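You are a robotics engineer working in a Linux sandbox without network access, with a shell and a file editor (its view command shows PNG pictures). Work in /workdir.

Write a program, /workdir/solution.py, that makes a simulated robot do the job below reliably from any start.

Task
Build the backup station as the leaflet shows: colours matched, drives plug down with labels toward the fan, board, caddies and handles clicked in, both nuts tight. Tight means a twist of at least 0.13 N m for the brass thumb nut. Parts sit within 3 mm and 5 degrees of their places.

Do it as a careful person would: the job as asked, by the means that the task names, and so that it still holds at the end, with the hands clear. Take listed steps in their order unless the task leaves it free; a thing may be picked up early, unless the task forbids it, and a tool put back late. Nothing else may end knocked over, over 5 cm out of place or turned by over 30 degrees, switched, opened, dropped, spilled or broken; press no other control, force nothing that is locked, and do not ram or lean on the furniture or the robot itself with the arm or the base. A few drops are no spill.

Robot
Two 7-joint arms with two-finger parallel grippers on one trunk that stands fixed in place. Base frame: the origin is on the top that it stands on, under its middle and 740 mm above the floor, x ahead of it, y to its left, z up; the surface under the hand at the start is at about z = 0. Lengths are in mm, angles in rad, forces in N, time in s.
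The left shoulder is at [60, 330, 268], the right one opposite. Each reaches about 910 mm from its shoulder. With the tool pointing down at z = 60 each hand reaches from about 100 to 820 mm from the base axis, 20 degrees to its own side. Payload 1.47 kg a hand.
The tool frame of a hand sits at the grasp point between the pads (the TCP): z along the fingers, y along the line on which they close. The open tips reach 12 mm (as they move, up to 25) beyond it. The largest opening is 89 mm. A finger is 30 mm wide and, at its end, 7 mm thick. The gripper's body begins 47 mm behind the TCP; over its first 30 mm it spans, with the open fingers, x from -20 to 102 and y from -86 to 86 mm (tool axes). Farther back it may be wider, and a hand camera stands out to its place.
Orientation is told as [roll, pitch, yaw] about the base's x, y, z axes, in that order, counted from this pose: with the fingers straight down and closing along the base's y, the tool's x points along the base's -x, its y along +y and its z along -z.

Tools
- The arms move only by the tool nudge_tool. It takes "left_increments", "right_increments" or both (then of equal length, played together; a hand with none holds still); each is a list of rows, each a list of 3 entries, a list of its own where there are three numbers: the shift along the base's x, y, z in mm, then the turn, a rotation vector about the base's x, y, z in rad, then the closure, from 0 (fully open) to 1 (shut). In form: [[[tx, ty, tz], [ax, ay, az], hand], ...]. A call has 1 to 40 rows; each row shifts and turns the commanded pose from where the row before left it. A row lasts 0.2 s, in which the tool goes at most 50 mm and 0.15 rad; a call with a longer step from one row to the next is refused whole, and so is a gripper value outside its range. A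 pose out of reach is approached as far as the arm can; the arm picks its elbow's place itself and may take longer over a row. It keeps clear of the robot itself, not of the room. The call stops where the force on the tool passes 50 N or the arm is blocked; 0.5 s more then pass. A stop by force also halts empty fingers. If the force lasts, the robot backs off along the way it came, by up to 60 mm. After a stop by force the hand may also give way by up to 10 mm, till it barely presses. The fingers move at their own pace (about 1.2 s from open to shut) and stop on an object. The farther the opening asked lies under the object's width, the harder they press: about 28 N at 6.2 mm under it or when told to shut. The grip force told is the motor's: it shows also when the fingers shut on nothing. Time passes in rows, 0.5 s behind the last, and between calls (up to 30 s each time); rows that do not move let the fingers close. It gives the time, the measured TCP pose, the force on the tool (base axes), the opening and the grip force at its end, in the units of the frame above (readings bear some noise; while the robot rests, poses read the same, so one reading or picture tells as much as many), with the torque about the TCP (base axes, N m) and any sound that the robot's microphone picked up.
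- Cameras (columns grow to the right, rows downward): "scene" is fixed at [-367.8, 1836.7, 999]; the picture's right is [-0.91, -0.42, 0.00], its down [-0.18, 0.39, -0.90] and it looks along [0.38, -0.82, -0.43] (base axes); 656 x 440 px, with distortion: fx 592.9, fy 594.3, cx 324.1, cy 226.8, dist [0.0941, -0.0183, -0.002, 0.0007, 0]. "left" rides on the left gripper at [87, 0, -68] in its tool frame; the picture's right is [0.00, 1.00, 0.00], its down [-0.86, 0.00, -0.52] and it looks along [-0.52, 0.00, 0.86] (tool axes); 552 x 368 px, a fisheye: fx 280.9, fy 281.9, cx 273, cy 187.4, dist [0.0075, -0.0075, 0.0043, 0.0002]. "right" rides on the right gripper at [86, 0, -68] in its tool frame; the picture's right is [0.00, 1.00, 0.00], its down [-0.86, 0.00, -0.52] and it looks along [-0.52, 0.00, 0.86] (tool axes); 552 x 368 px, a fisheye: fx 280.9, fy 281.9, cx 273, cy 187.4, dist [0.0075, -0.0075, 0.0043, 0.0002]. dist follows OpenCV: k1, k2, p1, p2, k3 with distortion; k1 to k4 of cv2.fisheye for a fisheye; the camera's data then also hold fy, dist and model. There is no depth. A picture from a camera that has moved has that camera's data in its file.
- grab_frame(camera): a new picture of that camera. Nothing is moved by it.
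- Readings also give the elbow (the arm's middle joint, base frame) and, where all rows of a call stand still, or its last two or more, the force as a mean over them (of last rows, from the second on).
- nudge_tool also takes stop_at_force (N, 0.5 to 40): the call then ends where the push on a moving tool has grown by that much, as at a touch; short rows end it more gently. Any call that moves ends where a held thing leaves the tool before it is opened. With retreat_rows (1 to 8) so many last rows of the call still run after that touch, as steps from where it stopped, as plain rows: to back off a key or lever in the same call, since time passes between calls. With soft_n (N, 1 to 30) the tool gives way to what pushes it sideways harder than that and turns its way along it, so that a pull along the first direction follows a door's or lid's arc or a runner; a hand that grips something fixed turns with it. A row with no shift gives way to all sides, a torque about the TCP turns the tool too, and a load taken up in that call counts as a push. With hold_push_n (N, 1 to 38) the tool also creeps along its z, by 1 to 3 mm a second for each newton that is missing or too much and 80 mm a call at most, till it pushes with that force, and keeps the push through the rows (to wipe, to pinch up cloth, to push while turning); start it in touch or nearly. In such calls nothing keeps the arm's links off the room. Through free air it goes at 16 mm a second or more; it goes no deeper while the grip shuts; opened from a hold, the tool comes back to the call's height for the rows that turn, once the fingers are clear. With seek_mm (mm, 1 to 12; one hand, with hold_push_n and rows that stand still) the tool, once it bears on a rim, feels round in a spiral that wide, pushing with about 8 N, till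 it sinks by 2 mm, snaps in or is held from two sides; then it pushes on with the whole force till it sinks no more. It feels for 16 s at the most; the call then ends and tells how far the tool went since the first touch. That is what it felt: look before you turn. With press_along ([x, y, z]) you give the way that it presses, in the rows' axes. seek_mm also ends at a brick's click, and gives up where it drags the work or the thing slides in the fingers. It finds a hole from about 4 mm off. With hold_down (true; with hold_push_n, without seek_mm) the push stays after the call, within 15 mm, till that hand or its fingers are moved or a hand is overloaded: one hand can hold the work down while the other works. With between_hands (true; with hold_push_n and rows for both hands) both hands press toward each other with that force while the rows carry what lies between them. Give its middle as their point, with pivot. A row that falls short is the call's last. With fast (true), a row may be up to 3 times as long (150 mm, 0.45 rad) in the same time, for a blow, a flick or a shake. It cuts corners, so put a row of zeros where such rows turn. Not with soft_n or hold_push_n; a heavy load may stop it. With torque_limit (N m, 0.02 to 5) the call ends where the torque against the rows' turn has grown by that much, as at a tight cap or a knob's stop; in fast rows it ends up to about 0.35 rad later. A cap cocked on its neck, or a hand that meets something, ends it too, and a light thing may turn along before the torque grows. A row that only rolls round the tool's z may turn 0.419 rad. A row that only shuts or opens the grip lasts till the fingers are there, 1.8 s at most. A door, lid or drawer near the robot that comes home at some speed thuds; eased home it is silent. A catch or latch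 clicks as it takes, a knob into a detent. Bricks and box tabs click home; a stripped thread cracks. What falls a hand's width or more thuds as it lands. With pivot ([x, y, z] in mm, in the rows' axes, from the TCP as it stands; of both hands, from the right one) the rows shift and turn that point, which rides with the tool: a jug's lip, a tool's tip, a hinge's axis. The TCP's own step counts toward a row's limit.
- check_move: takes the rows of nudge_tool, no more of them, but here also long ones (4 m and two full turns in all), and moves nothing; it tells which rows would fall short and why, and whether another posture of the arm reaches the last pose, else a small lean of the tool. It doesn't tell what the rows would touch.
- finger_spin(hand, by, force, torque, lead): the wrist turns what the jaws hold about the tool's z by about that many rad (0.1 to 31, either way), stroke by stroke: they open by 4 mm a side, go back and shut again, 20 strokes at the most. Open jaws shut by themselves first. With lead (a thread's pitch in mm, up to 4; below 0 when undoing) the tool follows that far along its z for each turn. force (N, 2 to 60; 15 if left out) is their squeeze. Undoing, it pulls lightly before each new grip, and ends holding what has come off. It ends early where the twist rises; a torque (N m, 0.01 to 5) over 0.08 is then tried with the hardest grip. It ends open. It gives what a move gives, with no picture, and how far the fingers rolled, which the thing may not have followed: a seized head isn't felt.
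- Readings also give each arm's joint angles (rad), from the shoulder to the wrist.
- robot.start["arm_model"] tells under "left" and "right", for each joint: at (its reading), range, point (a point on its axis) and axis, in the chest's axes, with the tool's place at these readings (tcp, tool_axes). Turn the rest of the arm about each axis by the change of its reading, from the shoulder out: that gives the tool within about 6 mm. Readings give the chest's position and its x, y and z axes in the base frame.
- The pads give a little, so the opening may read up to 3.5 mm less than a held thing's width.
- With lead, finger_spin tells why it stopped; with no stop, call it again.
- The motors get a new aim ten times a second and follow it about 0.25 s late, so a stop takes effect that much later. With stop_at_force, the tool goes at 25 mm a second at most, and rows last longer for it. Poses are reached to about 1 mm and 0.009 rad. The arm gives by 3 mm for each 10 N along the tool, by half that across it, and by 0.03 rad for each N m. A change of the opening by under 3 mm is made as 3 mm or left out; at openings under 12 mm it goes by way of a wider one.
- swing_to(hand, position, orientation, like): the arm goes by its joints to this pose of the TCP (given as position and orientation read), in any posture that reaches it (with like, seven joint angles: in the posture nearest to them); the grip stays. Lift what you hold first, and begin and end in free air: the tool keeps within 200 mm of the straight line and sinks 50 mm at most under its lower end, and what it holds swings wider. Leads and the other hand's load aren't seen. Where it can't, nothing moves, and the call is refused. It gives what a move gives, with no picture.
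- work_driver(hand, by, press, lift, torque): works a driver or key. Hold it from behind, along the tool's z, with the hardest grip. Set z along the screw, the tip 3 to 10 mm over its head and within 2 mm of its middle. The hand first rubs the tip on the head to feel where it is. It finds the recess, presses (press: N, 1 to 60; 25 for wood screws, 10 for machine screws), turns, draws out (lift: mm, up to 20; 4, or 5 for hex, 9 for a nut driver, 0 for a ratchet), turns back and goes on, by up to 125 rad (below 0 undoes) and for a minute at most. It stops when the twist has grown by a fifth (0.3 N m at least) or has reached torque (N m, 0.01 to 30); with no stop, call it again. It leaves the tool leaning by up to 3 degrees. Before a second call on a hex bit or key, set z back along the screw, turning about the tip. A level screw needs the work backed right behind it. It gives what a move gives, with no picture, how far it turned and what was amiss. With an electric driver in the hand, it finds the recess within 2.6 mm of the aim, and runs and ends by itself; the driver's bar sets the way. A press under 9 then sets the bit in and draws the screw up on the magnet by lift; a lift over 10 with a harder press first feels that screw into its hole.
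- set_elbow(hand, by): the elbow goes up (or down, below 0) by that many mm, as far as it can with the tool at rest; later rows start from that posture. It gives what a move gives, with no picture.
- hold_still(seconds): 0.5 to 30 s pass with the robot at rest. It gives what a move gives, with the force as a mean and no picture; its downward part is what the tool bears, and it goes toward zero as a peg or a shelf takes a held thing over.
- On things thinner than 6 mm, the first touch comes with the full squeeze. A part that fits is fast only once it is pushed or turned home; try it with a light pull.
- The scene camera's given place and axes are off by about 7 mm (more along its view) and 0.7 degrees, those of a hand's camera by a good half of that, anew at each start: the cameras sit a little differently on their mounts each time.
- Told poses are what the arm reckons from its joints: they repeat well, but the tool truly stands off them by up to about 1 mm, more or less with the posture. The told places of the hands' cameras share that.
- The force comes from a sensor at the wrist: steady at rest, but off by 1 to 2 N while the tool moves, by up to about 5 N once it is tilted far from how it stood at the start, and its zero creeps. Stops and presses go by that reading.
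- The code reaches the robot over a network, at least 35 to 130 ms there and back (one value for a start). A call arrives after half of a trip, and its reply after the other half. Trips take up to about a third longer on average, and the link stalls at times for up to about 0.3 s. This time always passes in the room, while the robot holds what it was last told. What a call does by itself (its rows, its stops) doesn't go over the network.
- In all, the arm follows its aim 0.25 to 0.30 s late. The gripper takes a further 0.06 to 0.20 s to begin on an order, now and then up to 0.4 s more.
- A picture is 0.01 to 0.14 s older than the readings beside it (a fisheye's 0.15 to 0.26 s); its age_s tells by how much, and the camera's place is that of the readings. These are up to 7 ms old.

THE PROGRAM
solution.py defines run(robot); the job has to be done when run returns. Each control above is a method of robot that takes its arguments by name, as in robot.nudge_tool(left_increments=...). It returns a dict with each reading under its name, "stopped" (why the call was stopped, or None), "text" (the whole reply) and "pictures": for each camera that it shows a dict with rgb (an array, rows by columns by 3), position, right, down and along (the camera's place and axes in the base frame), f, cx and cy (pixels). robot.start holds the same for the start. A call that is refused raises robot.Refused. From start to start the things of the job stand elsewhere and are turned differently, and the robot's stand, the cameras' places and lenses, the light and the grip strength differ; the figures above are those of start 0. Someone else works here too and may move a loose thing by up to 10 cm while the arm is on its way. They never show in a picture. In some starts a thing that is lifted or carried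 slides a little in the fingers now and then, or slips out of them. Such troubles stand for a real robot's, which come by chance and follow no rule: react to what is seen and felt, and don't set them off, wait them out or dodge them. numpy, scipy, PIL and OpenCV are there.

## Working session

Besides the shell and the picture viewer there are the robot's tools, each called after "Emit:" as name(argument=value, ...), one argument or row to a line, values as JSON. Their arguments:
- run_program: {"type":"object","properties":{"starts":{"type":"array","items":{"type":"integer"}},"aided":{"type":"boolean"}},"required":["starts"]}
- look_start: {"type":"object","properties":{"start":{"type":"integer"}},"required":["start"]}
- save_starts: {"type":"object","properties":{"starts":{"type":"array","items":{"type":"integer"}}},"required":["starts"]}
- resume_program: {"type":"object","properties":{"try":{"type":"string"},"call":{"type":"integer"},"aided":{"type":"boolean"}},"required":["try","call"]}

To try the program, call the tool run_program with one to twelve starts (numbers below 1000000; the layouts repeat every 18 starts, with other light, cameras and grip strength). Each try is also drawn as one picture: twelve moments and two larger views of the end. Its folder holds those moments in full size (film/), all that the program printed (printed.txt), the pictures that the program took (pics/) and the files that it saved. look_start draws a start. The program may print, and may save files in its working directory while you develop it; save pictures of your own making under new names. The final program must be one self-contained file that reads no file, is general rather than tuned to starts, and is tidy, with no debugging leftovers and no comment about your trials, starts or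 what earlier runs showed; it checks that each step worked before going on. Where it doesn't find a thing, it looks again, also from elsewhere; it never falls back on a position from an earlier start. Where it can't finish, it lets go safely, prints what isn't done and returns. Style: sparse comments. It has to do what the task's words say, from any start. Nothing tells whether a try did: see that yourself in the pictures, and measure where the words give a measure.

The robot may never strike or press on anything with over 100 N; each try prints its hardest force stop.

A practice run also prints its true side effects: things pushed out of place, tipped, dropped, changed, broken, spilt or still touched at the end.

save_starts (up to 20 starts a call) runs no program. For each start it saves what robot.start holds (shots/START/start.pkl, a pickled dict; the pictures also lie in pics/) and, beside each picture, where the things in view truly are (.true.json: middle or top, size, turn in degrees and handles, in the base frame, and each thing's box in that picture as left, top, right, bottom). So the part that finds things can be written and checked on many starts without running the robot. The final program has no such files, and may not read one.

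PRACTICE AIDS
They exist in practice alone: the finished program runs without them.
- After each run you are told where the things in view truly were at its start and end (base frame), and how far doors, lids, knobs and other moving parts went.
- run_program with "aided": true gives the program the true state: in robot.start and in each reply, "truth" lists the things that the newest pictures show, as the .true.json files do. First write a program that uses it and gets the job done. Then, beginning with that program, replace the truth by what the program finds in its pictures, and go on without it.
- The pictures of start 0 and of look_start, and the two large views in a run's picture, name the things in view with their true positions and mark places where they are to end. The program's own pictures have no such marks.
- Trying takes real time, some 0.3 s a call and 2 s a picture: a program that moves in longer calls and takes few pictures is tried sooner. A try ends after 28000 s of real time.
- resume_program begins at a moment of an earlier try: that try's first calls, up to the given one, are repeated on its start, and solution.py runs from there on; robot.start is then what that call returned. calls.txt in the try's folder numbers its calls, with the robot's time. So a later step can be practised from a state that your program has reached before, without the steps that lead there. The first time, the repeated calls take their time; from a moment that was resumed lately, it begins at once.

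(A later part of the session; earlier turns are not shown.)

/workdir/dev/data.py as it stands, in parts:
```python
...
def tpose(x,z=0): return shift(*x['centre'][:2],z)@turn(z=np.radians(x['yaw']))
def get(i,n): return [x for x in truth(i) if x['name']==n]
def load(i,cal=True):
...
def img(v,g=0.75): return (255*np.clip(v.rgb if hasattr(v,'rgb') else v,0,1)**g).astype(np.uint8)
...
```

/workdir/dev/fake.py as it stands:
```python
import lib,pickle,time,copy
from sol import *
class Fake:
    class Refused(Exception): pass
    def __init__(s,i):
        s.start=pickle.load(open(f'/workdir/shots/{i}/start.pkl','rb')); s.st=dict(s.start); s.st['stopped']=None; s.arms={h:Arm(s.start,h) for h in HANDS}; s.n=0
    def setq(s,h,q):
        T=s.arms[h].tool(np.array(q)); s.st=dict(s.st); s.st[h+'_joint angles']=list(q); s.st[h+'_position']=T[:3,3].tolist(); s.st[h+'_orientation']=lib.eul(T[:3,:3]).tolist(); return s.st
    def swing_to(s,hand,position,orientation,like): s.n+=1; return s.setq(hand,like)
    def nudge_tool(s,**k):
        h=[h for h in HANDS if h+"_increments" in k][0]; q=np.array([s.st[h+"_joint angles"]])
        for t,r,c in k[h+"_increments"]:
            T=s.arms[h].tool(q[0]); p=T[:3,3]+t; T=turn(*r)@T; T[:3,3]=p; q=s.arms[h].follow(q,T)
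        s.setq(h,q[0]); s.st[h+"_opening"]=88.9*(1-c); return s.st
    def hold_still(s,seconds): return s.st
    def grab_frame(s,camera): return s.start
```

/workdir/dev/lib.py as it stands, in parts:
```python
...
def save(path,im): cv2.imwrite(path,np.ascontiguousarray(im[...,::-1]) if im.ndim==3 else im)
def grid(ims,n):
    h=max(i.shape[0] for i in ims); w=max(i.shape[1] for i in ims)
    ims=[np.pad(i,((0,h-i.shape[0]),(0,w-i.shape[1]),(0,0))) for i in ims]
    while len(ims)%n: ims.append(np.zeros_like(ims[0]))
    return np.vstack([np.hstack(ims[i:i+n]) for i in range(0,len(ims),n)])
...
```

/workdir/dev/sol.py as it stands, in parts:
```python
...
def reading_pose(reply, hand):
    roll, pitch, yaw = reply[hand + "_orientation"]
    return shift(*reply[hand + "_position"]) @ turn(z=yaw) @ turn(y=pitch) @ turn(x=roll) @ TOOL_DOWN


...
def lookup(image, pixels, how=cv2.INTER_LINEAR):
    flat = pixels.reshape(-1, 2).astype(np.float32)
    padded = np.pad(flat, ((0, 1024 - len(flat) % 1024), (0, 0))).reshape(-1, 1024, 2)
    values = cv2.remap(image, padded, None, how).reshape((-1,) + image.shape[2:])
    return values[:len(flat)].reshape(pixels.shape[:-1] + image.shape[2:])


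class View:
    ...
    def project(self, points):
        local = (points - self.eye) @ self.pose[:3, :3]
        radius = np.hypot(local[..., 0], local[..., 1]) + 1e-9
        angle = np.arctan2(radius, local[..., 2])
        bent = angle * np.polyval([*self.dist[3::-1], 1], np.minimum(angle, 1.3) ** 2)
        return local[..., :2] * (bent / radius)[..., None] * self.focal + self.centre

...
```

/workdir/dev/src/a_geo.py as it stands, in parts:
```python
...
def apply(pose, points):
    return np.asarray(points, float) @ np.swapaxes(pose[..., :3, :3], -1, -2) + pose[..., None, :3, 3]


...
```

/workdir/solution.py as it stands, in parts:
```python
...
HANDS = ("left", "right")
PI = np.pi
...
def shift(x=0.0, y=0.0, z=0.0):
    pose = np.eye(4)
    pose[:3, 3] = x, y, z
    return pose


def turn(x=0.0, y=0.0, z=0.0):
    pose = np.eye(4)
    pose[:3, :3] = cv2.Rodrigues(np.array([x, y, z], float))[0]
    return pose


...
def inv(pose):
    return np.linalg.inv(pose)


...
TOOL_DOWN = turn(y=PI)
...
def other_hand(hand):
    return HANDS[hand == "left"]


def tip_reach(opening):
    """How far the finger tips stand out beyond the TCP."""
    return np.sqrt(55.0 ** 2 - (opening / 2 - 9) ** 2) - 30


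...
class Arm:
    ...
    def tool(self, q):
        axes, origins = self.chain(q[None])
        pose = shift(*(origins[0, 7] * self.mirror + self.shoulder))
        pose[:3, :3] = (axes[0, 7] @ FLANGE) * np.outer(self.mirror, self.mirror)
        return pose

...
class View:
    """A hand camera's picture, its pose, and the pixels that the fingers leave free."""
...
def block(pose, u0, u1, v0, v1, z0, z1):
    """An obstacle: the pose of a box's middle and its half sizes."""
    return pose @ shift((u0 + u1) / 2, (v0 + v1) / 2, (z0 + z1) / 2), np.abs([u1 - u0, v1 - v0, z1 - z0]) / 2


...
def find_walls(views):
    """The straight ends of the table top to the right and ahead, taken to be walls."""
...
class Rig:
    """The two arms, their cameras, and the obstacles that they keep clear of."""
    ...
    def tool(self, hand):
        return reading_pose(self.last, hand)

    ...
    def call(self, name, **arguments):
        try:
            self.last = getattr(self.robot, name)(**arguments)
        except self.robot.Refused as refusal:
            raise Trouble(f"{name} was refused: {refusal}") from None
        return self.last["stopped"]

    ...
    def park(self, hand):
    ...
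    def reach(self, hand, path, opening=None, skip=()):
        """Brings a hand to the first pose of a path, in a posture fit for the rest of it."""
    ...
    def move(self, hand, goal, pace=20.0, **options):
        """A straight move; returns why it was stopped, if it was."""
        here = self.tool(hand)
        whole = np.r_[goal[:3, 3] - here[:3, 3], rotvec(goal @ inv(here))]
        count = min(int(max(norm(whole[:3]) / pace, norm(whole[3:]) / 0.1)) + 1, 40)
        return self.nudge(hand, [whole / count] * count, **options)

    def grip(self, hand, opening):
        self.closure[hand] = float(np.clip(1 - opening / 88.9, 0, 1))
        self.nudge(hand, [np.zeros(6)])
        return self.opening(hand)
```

View /tmp/a.png

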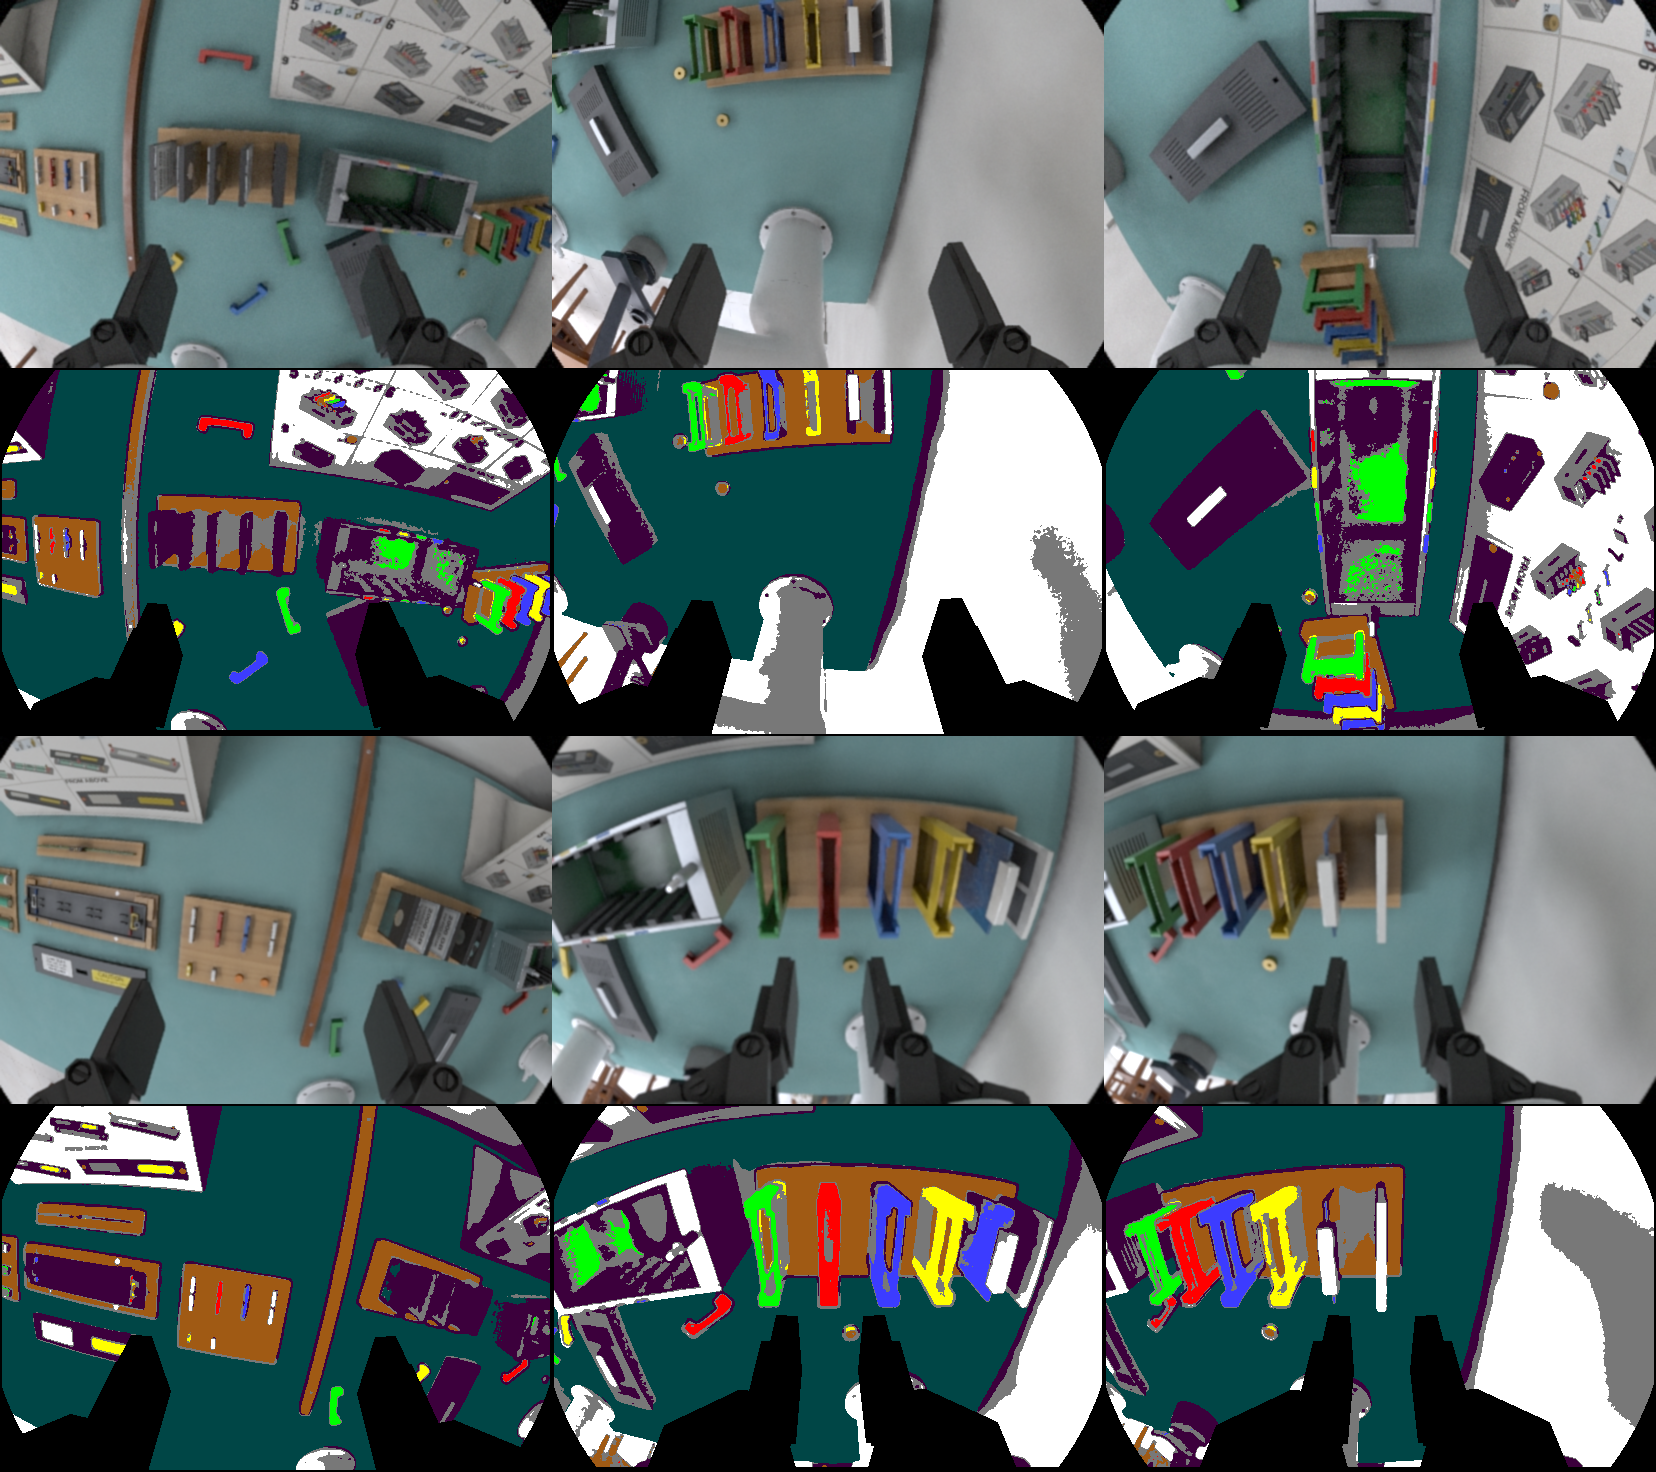

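```bash
cd /workdir/dev; cat > hook_show.py <<'E'
def run(robot):
    import pickle,json,re,os
    np.set_printoptions(precision=2,suppress=True,linewidth=160)
    rig=Rig(robot); shots=[]; seen=set(); fake='idx' in vars(robot)
    def log(h,tag):
        rig.call('hold_still',seconds=0.5); r=robot.grab_frame(camera=h); shots.append((tag,h,r['pictures'][h],{k:v for k,v in rig.last.items() if k!='pictures'},r.get('truth')))
        if not fake: pickle.dump(shots[-1],open('shot%03d.pkl'%(len(shots)-1),'wb'))
        for x in r.get('truth') or []:
            if x['name'] not in seen and 'caddy' not in x['name'] and 'six' not in x['name']: seen.add(x['name']); print({k:v for k,v in x.items() if k!='box'})
        return r.get('truth') or []
    rig.obstacles.update(find_walls([View(robot.start['pictures'][h],rig.tool(h),rig.mount[h],88.8) for h in HANDS]))
    P=lambda x,y,a:shift(x,y)@turn(z=np.radians(a))
    rig.obstacles['h']=block(P(458,-16,-98),-112,112,-45,45,0,135); rig.obstacles['l']=block(P(577,-38,-7)@turn(y=PI/6),0,200,-215,215,0,300)
    rig.obstacles['r1']=block(P(378,-323,-87),-120,150,-55,55,0,106);rig.obstacles['r2']=block(P(493,241,-94),-110,110,-55,55,0,106)
    G=turn(z=-PI/2)@TOOL_DOWN
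    def say(h,t): l=rig.last; print(t,l[h+'_position'],l[h+'_contact_force'],l[h+'_opening'],l[h+'_finger_force'],l['stopped'],{k:v for k,v in l.items() if not k.startswith(('left','right','chest')) and k not in('t','text','truth','pictures','stopped','arm_model')})
    for h,y in (('left',300),('right',-380)):
        rig.grip(h,0); T=P(330 if y>0 else 270,y-20*(y>0),-90)@G; rig.reach(h,[shift(z=150)@T]); rig.move(h,shift(z=32)@T); rig.move(h,shift(z=18)@T,1,stop_at_force=4); say(h,'table'); rig.move(h,shift(z=200)@T)
    jobs=[('board','right',P(382.6,-412,-87),106-18,10,24,40),('caddy','right',P(376,-278,-87),98-24,15,28,40),('filter','right',P(384,-446,-87),104-10,6,20,55),
          ('drive','left',P(490,204,-94),106-20,10,24,50),('fan','left',P(487,160,-94),85-10,15,28,50),('handle','left',P(363,141,107),4,79,88.9,0),('lid','right',P(270,-6,-66),28,12,30,30)]
    for name,h,at,z,w,op,mid in jobs:
        o=other_hand(h); s=1 if h=='right' else -1
        T=at@shift(z=z+tip_reach(w))@(G if name!='handle' else TOOL_DOWN); U=shift(z=150 if z>50 else 200)@T
        try:
            rig.grip(h,op); rig.reach(h,[U,T],skip=('r1','r2')); rig.move(h,shift(z=45)@T); log(h,name+' over'); rig.move(h,T,10,stop_at_force=6); say(h,name)
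            rig.grip(h,0); say(h,'grip'); rig.move(h,U); say(h,'up'); log(h,name+' held')
            C=shift(300,0,210); rig.grip(o,88.9)
            rig.reach(o,[C@shift(-12,0,170 if name!='lid' else 230)@turn(z=-PI/2)@turn(x=PI)@inv(rig.mount[o])])
            for a in (-0.5,0.0,0.5) if name!='lid' else ():
                try: rig.reach(h,[C@turn(x=s*PI/2)@turn(z=PI+a*PI)@TOOL_DOWN@shift(z=-mid)],skip=(o,)); log(o,name+' %g'%a)
                except Trouble as e: print(name,a,e)
            if name=='lid': rig.reach(h,[C@shift(0,-90,0)@turn(x=s*2.0)@turn(z=PI/2)@TOOL_DOWN],skip=(o,)); log(o,'lid')
            rig.park(o); rig.reach(h,[U,T],skip=('r1','r2')); rig.move(h,shift(z=35)@T); rig.move(h,T,5,stop_at_force=6); say(h,'back'); rig.grip(h,op); rig.move(h,U)
        except Trouble as e: print(name,e)
E
./mk hook_show.py; ./py -c "
from fake import *
import solution
r=Fake(0); r.idx=0; solution.run(r)" | cut -c1-100 | grep -v "^grip\|^up\|^back"
```

```text
table [329.9999992716028, 280.00000013532025, 18.00000209616104] [0.0, 0.0, 0.0] 0.0 0.0 None {}
table [269.99999112579366, -379.9999974348889, 18.000017411953053] [0.0, 0.0, 0.0] 0.0 0.0 None {}
board [382.5999882638009, -411.99999896314085, 112.85435615187444] [0.0, 0.0, 0.0] 23.99999999999999
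caddy [375.99997743577933, -278.0000062464376, 98.97955109504377] [0.0, 0.0, 0.0] 28.0 0.0 None {}
filter [383.9999786270777, -445.999995273522, 118.67175452504958] [0.0, 0.0, 0.0] 19.999999999999993
drive [489.9999965541509, 204.00000101154254, 110.85435187893452] [0.0, 0.0, 0.0] 23.999999999999993
fan [486.99999655373733, 160.00000137397512, 99.97954089419628] [0.0, 0.0, 0.0] 28.0 0.0 None {}
handle [362.99999656067945, 141.00000214802446, 19.76844000820111] [0.0, 0.0, 0.0] 88.9 0.0 None {}
handle the left hand cannot get there
lid [269.9999766157307, -6.000086274577541, 52.918188885292295] [0.0, 0.0, 0.0] 30.0 0.0 None {}
lid the right hand cannot get there
```

```bash
cd /workdir/dev; sed -i "s/P(363,141,107)/P(249,212,-137)/; s/P(270,-6,-66)/P(270,-6,114)/" hook_show.py; ./mk hook_show.py; ./py -c "
from fake import *
import solution
r=Fake(0); r.idx=0; solution.run(r)" | cut -c1-100 | grep "cannot\|way"
```

```text
handle the left hand cannot get there
lid the right hand cannot get there
```

Emit:
run_program(
  starts=[0],
  aided=true,
)

```text
start 0: the program ran to its end; ended at 316 s after 184 calls; force stops 0; side effects: wn lid is still touched; picture: runs/008_start0/film.png
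truly, at the start (base frame, mm): backup station housing middle [458.0, -16.0, 68.0], turned -98.0 degrees; backup drive middle [498.0, 317.0, 56.0], turned -94.0 degrees; backup drive middle [495.0, 279.0, 56.0], turned 86.0 degrees; backup drive middle [493.0, 241.0, 56.0], turned 86.0 degrees; backup drive middle [490.0, 204.0, 56.0], turned -94.0 degrees; case fan middle [487.0, 160.0, 46.0], turned -94.0 degrees; dust filter middle [384.0, -446.0, 55.0], turned -87.0 degrees; station lid middle [270.0, -6.0, 21.0], turned 24.0 degrees; red caddy middle [376.0, -278.0, 52.0], turned -87.0 degrees; red caddy handle middle [651.0, 238.0, 8.0], turned -12.0 degrees; yellow caddy middle [381.0, -367.0, 52.0], turned -87.0 degrees; yellow caddy handle middle [305.0, 356.0, 8.0], turned -132.0 degrees; green caddy middle [374.0, -233.0, 52.0], turned -87.0 degrees; green caddy handle middle [363.0, 141.0, 8.0], turned 107.0 degrees; blue caddy middle [378.0, -323.0, 52.0], turned -87.0 degrees; blue caddy handle middle [249.0, 212.0, 8.0], turned -137.0 degrees
truly, at the end (base frame, mm): backup station housing middle [458.0, -16.0, 68.0], turned -98.0 degrees; backup drive middle [498.0, 317.0, 56.0], turned -94.0 degrees; backup drive middle [495.0, 279.0, 56.0], turned 86.0 degrees; backup drive middle [493.0, 241.0, 56.0], turned 86.0 degrees; backup drive middle [490.0, 204.0, 56.0], turned -94.0 degrees; case fan middle [488.0, 159.0, 46.0], turned -94.0 degrees; dust filter middle [386.0, -447.0, 55.0], turned -87.0 degrees; station lid middle [291.0, -429.0, 328.0], turned 180.0 degrees; red caddy middle [188.0, -399.0, 303.0], turned -27.0 degrees; red caddy handle middle [651.0, 238.0, 8.0], turned -12.0 degrees; yellow caddy middle [381.0, -369.0, 52.0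], turned -87.0 degrees; yellow caddy handle middle [305.0, 356.0, 8.0], turned -132.0 degrees; green caddy middle [375.0, -234.0, 52.0], turned -87.0 degrees; green caddy handle middle [363.0, 141.0, 8.0], turned 107.0 degrees; blue caddy middle [379.0, -324.0, 52.0], turned -87.0 degrees; blue caddy handle middle [419.0, 559.0, 26.0], turned -109.0 degrees
p [376.8, -277.9, 99.5] [-0.1, -0.3, 0.1] 14.8 27.7 None {}
up [375.6, -278.0, 249.0] [0.0, -0.3, -0.4] 14.8 27.9 None {}
caddy swing_to was refused: it found no way there; nothing moved
filter [383.5, -446.2, 128.0] [-0.1, -0.1, -0.2] 20.0 0.1 stopped in row 5 (right hand): the force on the tool changed by as much as was asked; the commanded pose now lies on the row's line, as far along as the tool got {'stopped in row 5 (right hand)': "the force on the tool changed by as much as was asked; the commanded pose now lies on the row's line, as far along as the tool got"}
grip [383.8, -446.0, 129.2] [-0.5, -0.3, 3.1] 14.0 27.4 None {}
up [383.8, -445.8, 267.1] [0.1, -0.2, -0.7] 10.5 28.3 None {}
back [387.7, -447.1, 166.6] [-0.7, -0.4, 3.1] 10.0 27.8 stopped in row 2 (right hand): the force on the tool changed by as much as was asked; the commanded pose now lies on the row's line, as far along as the tool got {'stopped in row 2 (right hand)': "the force on the tool changed by as much as was asked; the commanded pose now lies on the row's line, as far along as the tool got"}
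drive [490.0, 204.1, 111.3] [0.4, 0.1, -0.2] 24.0 0.1 None {}
grip [490.0, 204.2, 111.4] [0.7, 0.2, -0.2] 9.5 28.3 None {}
up [489.8, 203.7, 262.0] [0.3, -0.1, -1.1] 9.5 28.2 None {}
drive -0.5 swing_to was refused: it found no way there; nothing moved
back [490.1, 203.9, 111.9] [0.1, 0.1, -0.3] 9.5 27.8 None {}
fan [487.2, 159.9, 99.3] [0.5, 0.3, -0.5] 28.0 0.0 None {}
grip [487.1, 159.7, 99.9] [0.4, 0.3, -0.4] 15.2 27.6 None {}
up [486.5, 160.3, 250.5] [0.5, 0.1, -1.1] 14.8 27.6 None {}
back [487.3, 159.5, 119.2] [0.3, 0.4, -1.0] 14.8 27.7 stopped in row 6 (left hand): the force on the tool changed by as much as was asked; the commanded pose now lies on the row's line, as far along as the tool got {'stopped in row 6 (left hand)': "the force on the tool changed by as much as was asked; the commanded pose now lies on the row's line, as far along as the tool got"}
handle [248.7, 211.4, 19.5] [0.6, 0.2, -0.5] 88.8 0.0 None {}
grip [248.8, 211.2, 19.6] [0.8, 0.2, -0.2] 78.8 27.2 None {}
up [248.5, 212.5, 219.4] [0.6, 0.4, -0.6] 78.8 27.4 None {}
handle -0.5 swing_to was refused: it found no way there; nothing moved
handle swing_to was refused: it found no way there; nothing moved
lid [270.1, -5.9, 52.7] [-0.1, -0.7, -0.2] 30.0 0.0 None {}
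grip [269.9, -6.0, 52.7] [0.3, -0.6, 0.0] 14.0 27.8 None {}
up [270.6, -5.9, 253.1] [-0.4, -0.7, -1.8] 14.0 27.5 None {}
lid the right hand cannot get there
```

```bash
cd /workdir/dev; head -c 3500 ../runs/008_start0/printed.txt | cut -c1-250; cat >> data.py <<'E'
def load8(run='008_start0',i=0):
    M={h:x[1] for h,x in load(i)[1].items()}; V=[]
    for f in sorted(glob.glob(f'/workdir/runs/{run}/shot???.pkl')):
        s=pickle.load(open(f,'rb')); v=View(s[2],reading_pose(s[3],s[1]),M[s[1]],s[3][s[1]+'_opening']); v.tag=s[0]; v.hand=s[1]; v.last=s[3]; v.truth=s[4]; V.append(v)
    return V
E
./py -c "
from data import *
V=load8(); print([(k,v.tag) for k,v in enumerate(V)])
save('/tmp/a.png',grid([cv2.resize(img(v),(368,245),interpolation=cv2.INTER_AREA) for v in V],5))"
```

```text
table [330.2, 279.6, 24.8] [-0.1, 0.2, 0.4] 0.0 20.3 stopped in row 10 (left hand): the force on the tool changed by as much as was asked; the commanded pose now lies on the row's line, as far along as the tool got {'stopped in row 10 (left hand)': "
table [269.9, -379.9, 24.2] [0.4, -0.4, -0.3] 0.0 21.0 stopped in row 10 (right hand): the force on the tool changed by as much as was asked; the commanded pose now lies on the row's line, as far along as the tool got {'stopped in row 10 (right hand)
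{'name': 'backup station housing', 'centre': [458.0, -16.0, 68.0], 'size': [224.0, 90.0, 135.0], 'yaw': -98.0, 'tilt': 0, 'foot_top_z': [0.0, 135.0]}
{'name': 'backup drive', 'centre': [498.0, 317.0, 56.0], 'size': [10.0, 70.0, 100.0], 'yaw': -94.0, 'tilt': 0, 'foot_top_z': [6.0, 106.0]}
{'name': 'case fan', 'centre': [487.0, 160.0, 46.0], 'size': [15.0, 79.0, 79.0], 'yaw': -94.0, 'tilt': 0, 'foot_top_z': [6.0, 85.0]}
{'name': 'dust filter', 'centre': [384.0, -446.0, 55.0], 'size': [6.0, 79.0, 98.0], 'yaw': -87.0, 'tilt': 0, 'foot_top_z': [6.0, 104.0]}
{'name': 'station lid', 'centre': [270.0, -6.0, 21.0], 'size': [224.0, 90.0, 42.0], 'yaw': 24.0, 'tilt': 0, 'foot_top_z': [0.0, 42.0]}
board [382.4, -412.0, 113.1] [0.7, -0.7, -0.1] 24.0 0.0 None {}
grip [382.3, -411.6, 112.6] [-0.3, 0.9, -0.5] 10.5 28.6 None {}
up [382.3, -412.0, 263.8] [0.0, -0.3, -0.6] 10.0 28.0 None {}
back [383.4, -411.5, 138.4] [0.5, -0.1, 1.0] 10.5 28.1 stopped in row 4 (right hand): the force on the tool changed by as much as was asked; the commanded pose now lies on the row's line, as far along as the tool got {'stopped in row 4 (right hand)':
caddy [376.4, -278.1, 98.6] [-0.2, -0.5, -0.3] 28.5 0.1 None {}
grip [376.8, -277.9, 99.5] [-0.1, -0.3, 0.1] 14.8 27.7 None {}
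up [375.6, -278.0, 249.0] [0.0, -0.3, -0.4] 14.8 27.9 None {}
caddy swing_to was refused: it found no way there; nothing moved
filter [383.5, -446.2, 128.0] [-0.1, -0.1, -0.2] 20.0 0.1 stopped in row 5 (right hand): the force on the tool changed by as much as was asked; the commanded pose now lies on the row's line, as far along as the tool got {'stopped in row 5 (right hand
grip [383.8, -446.0, 129.2] [-0.5, -0.3, 3.1] 14.0 27.4 None {}
up [383.8, -445.8, 267.1] [0.1, -0.2, -0.7] 10.5 28.3 None {}
back [387.7, -447.1, 166.6] [-0.7, -0.4, 3.1] 10.0 27.8 stopped in row 2 (right hand): the force on the tool changed by as much as was asked; the commanded pose now lies on the row's line, as far along as the tool got {'stopped in row 2 (right hand)'
drive [490.0, 204.1, 111.3] [0.4, 0.1, -0.2] 24.0 0.1 None {}
grip [490.0, 204.2, 111.4] [0.7, 0.2, -0.2] 9.5 28.3 None {}
up [489.8, 203.7, 262.0] [0.3, -0.1, -1.1] 9.5 28.2 None {}
drive -0.5 swing_to was refused: it found no way there; nothing moved
back [490.1, 203.9, 111.9] [0.1, 0.1, -0.3] 9.5 27.8 N
[(0, 'board over'), (1, 'board held'), (2, 'board -0.5'), (3, 'board 0'), (4, 'board 0.5'), (5, 'caddy over'), (6, 'caddy held'), (7, 'caddy -0.5'), (8, 'caddy 0'), (9, 'caddy 0.5'), (10, 'filter over'), (11, 'filter held'), (12, 'filter -0.5'), (13, 'filter 0'), (14, 'filter 0.5'), (15, 'drive over'), (16, 'drive held'), (17, 'drive 0'), (18, 'drive 0.5'), (19, 'fan over'), (20, 'fan held'), (21, 'fan -0.5'), (22, 'fan 0'), (23, 'fan 0.5'), (24, 'handle over'), (25, 'handle held'), (26, 'handle 0'), (27, 'handle 0.5'), (28, 'lid over'), (29, 'lid held')]
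```

View /tmp/a.png

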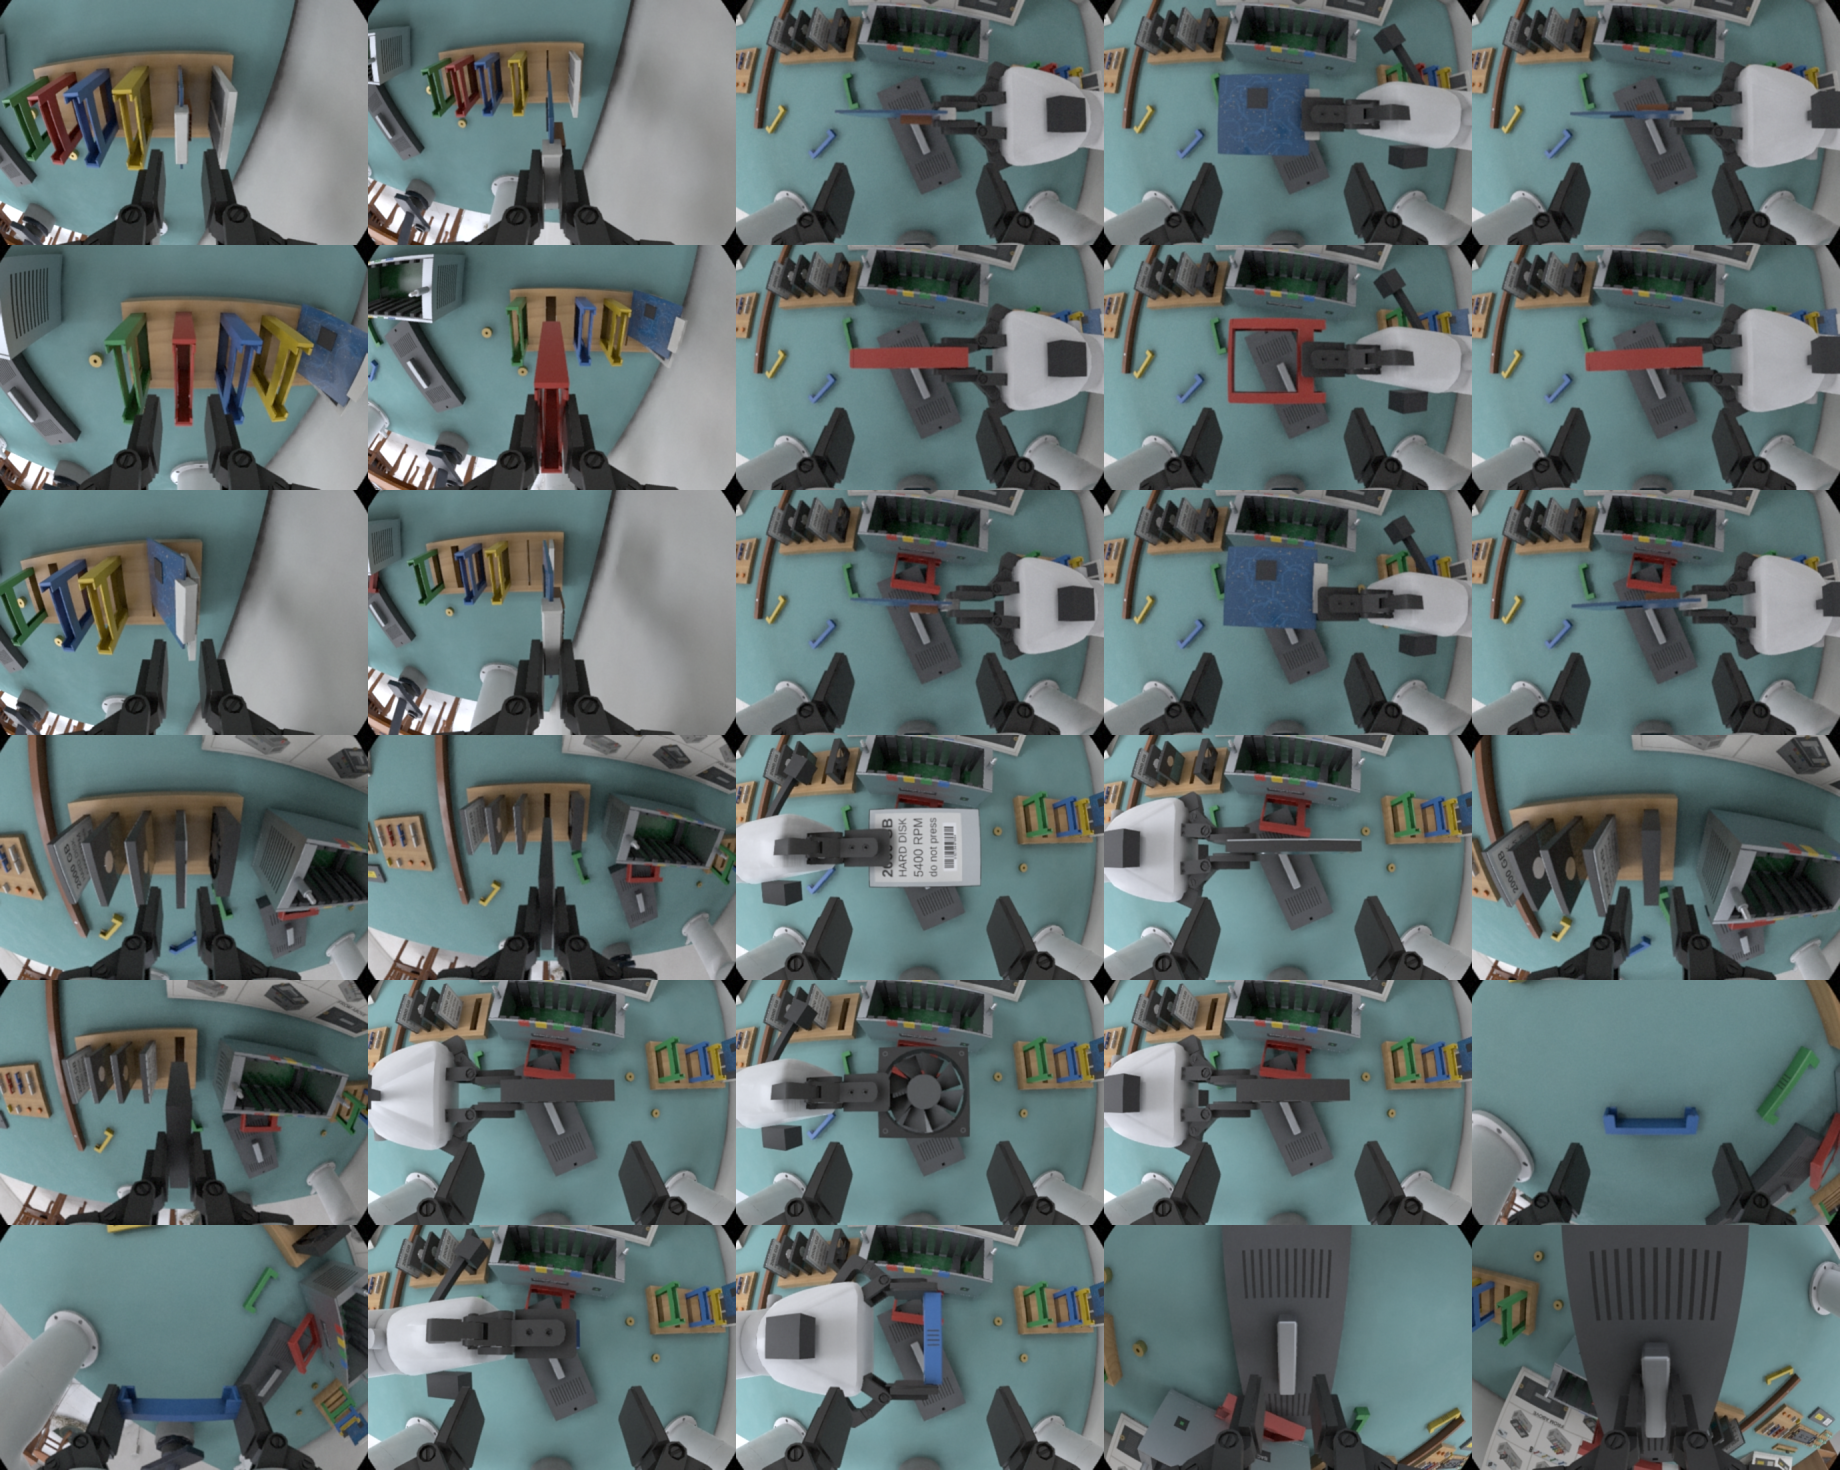

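```bash
cd /workdir/dev
cat >> data.py <<'E'
def plane(v,pose,axes,r0,r1,res=0.2,g=0.55,gridstep=10):
    a=np.arange(*r0,res); b=np.arange(*r1,res)[::-1]; P=np.zeros((len(b),len(a),3)); P[...,axes[0]]=a[None]; P[...,axes[1]]=b[:,None]
    im=img(lookup(v.rgb,v.project(apply(pose,P)),cv2.INTER_CUBIC),g)
    for k in np.nonzero(abs((a+res/2)%gridstep)<res*.99)[0]: im[::4,k]=[255,0,255] if abs(a[k])>1 else [255,255,0]
    for k in np.nonzero(abs((b+res/2)%gridstep)<res*.99)[0]: im[k,::4]=[255,0,255] if abs(b[k])>1 else [255,255,0]
    return im
E
cat > /tmp/v.py <<'E'
from data import *
V=load8(); G=turn(z=-PI/2)@TOOL_DOWN
def pp(k,z,w): v=V[k]; return v,reading_pose(v.last,other_hand(v.hand))@inv(shift(z=z+tip_reach(w)-6)@G)
ims=[]
for k,z,w,d,ax in ((3,88,10,.8,1),(2,88,10,0,0),(8,74,15,7.5,1),(7,74,15,39.5,0),(17,86,10,5,1),(18,86,10,35,0)):
    v,p=pp(k,z,w); s=np.sign(apply(inv(p),[v.eye])[0,1-ax]); print(v.tag,s)
    ims.append(plane(v,p@shift(*(np.eye(3)[1-ax]*s*d)),(ax,2),(-46,46) if ax else (-14,14),(-6,106)))
V7=load(9)[0]; v=[x for x in V7 if x.tag=='red caddy'][0]; b=[]
p=tpose(get(0,'red caddy')[0])
for z in (98,85): b.append(plane(V[5],p@shift(z=z),(0,1),(-14,14),(-46,46)))
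b.append(plane(V[5],p@shift(45-7.5,0,6),(1,2),(-46,46),(10,102)))
b.append(plane(V[24],tpose(get(0,'blue caddy handle')[0],15),(0,1),(-16,16),(-46,46)))
b.append(plane(V[28],tpose(get(0,'station lid')[0],42),(0,1),(-46,46),(-14,14)))
b[-1]=np.vstack([b[-1],plane(V[5],p@shift(z=26),(0,1),(-80,104),(-64,64),0.4)])
save('/tmp/a.png',grid([np.hstack(ims),np.hstack(b)],1))
E
./py /tmp/v.py
```

```text
board 0 -1.0
board -0.5 -1.0
caddy 0 -1.0
caddy -0.5 -1.0
drive 0 1.0
drive 0.5 -1.0
```

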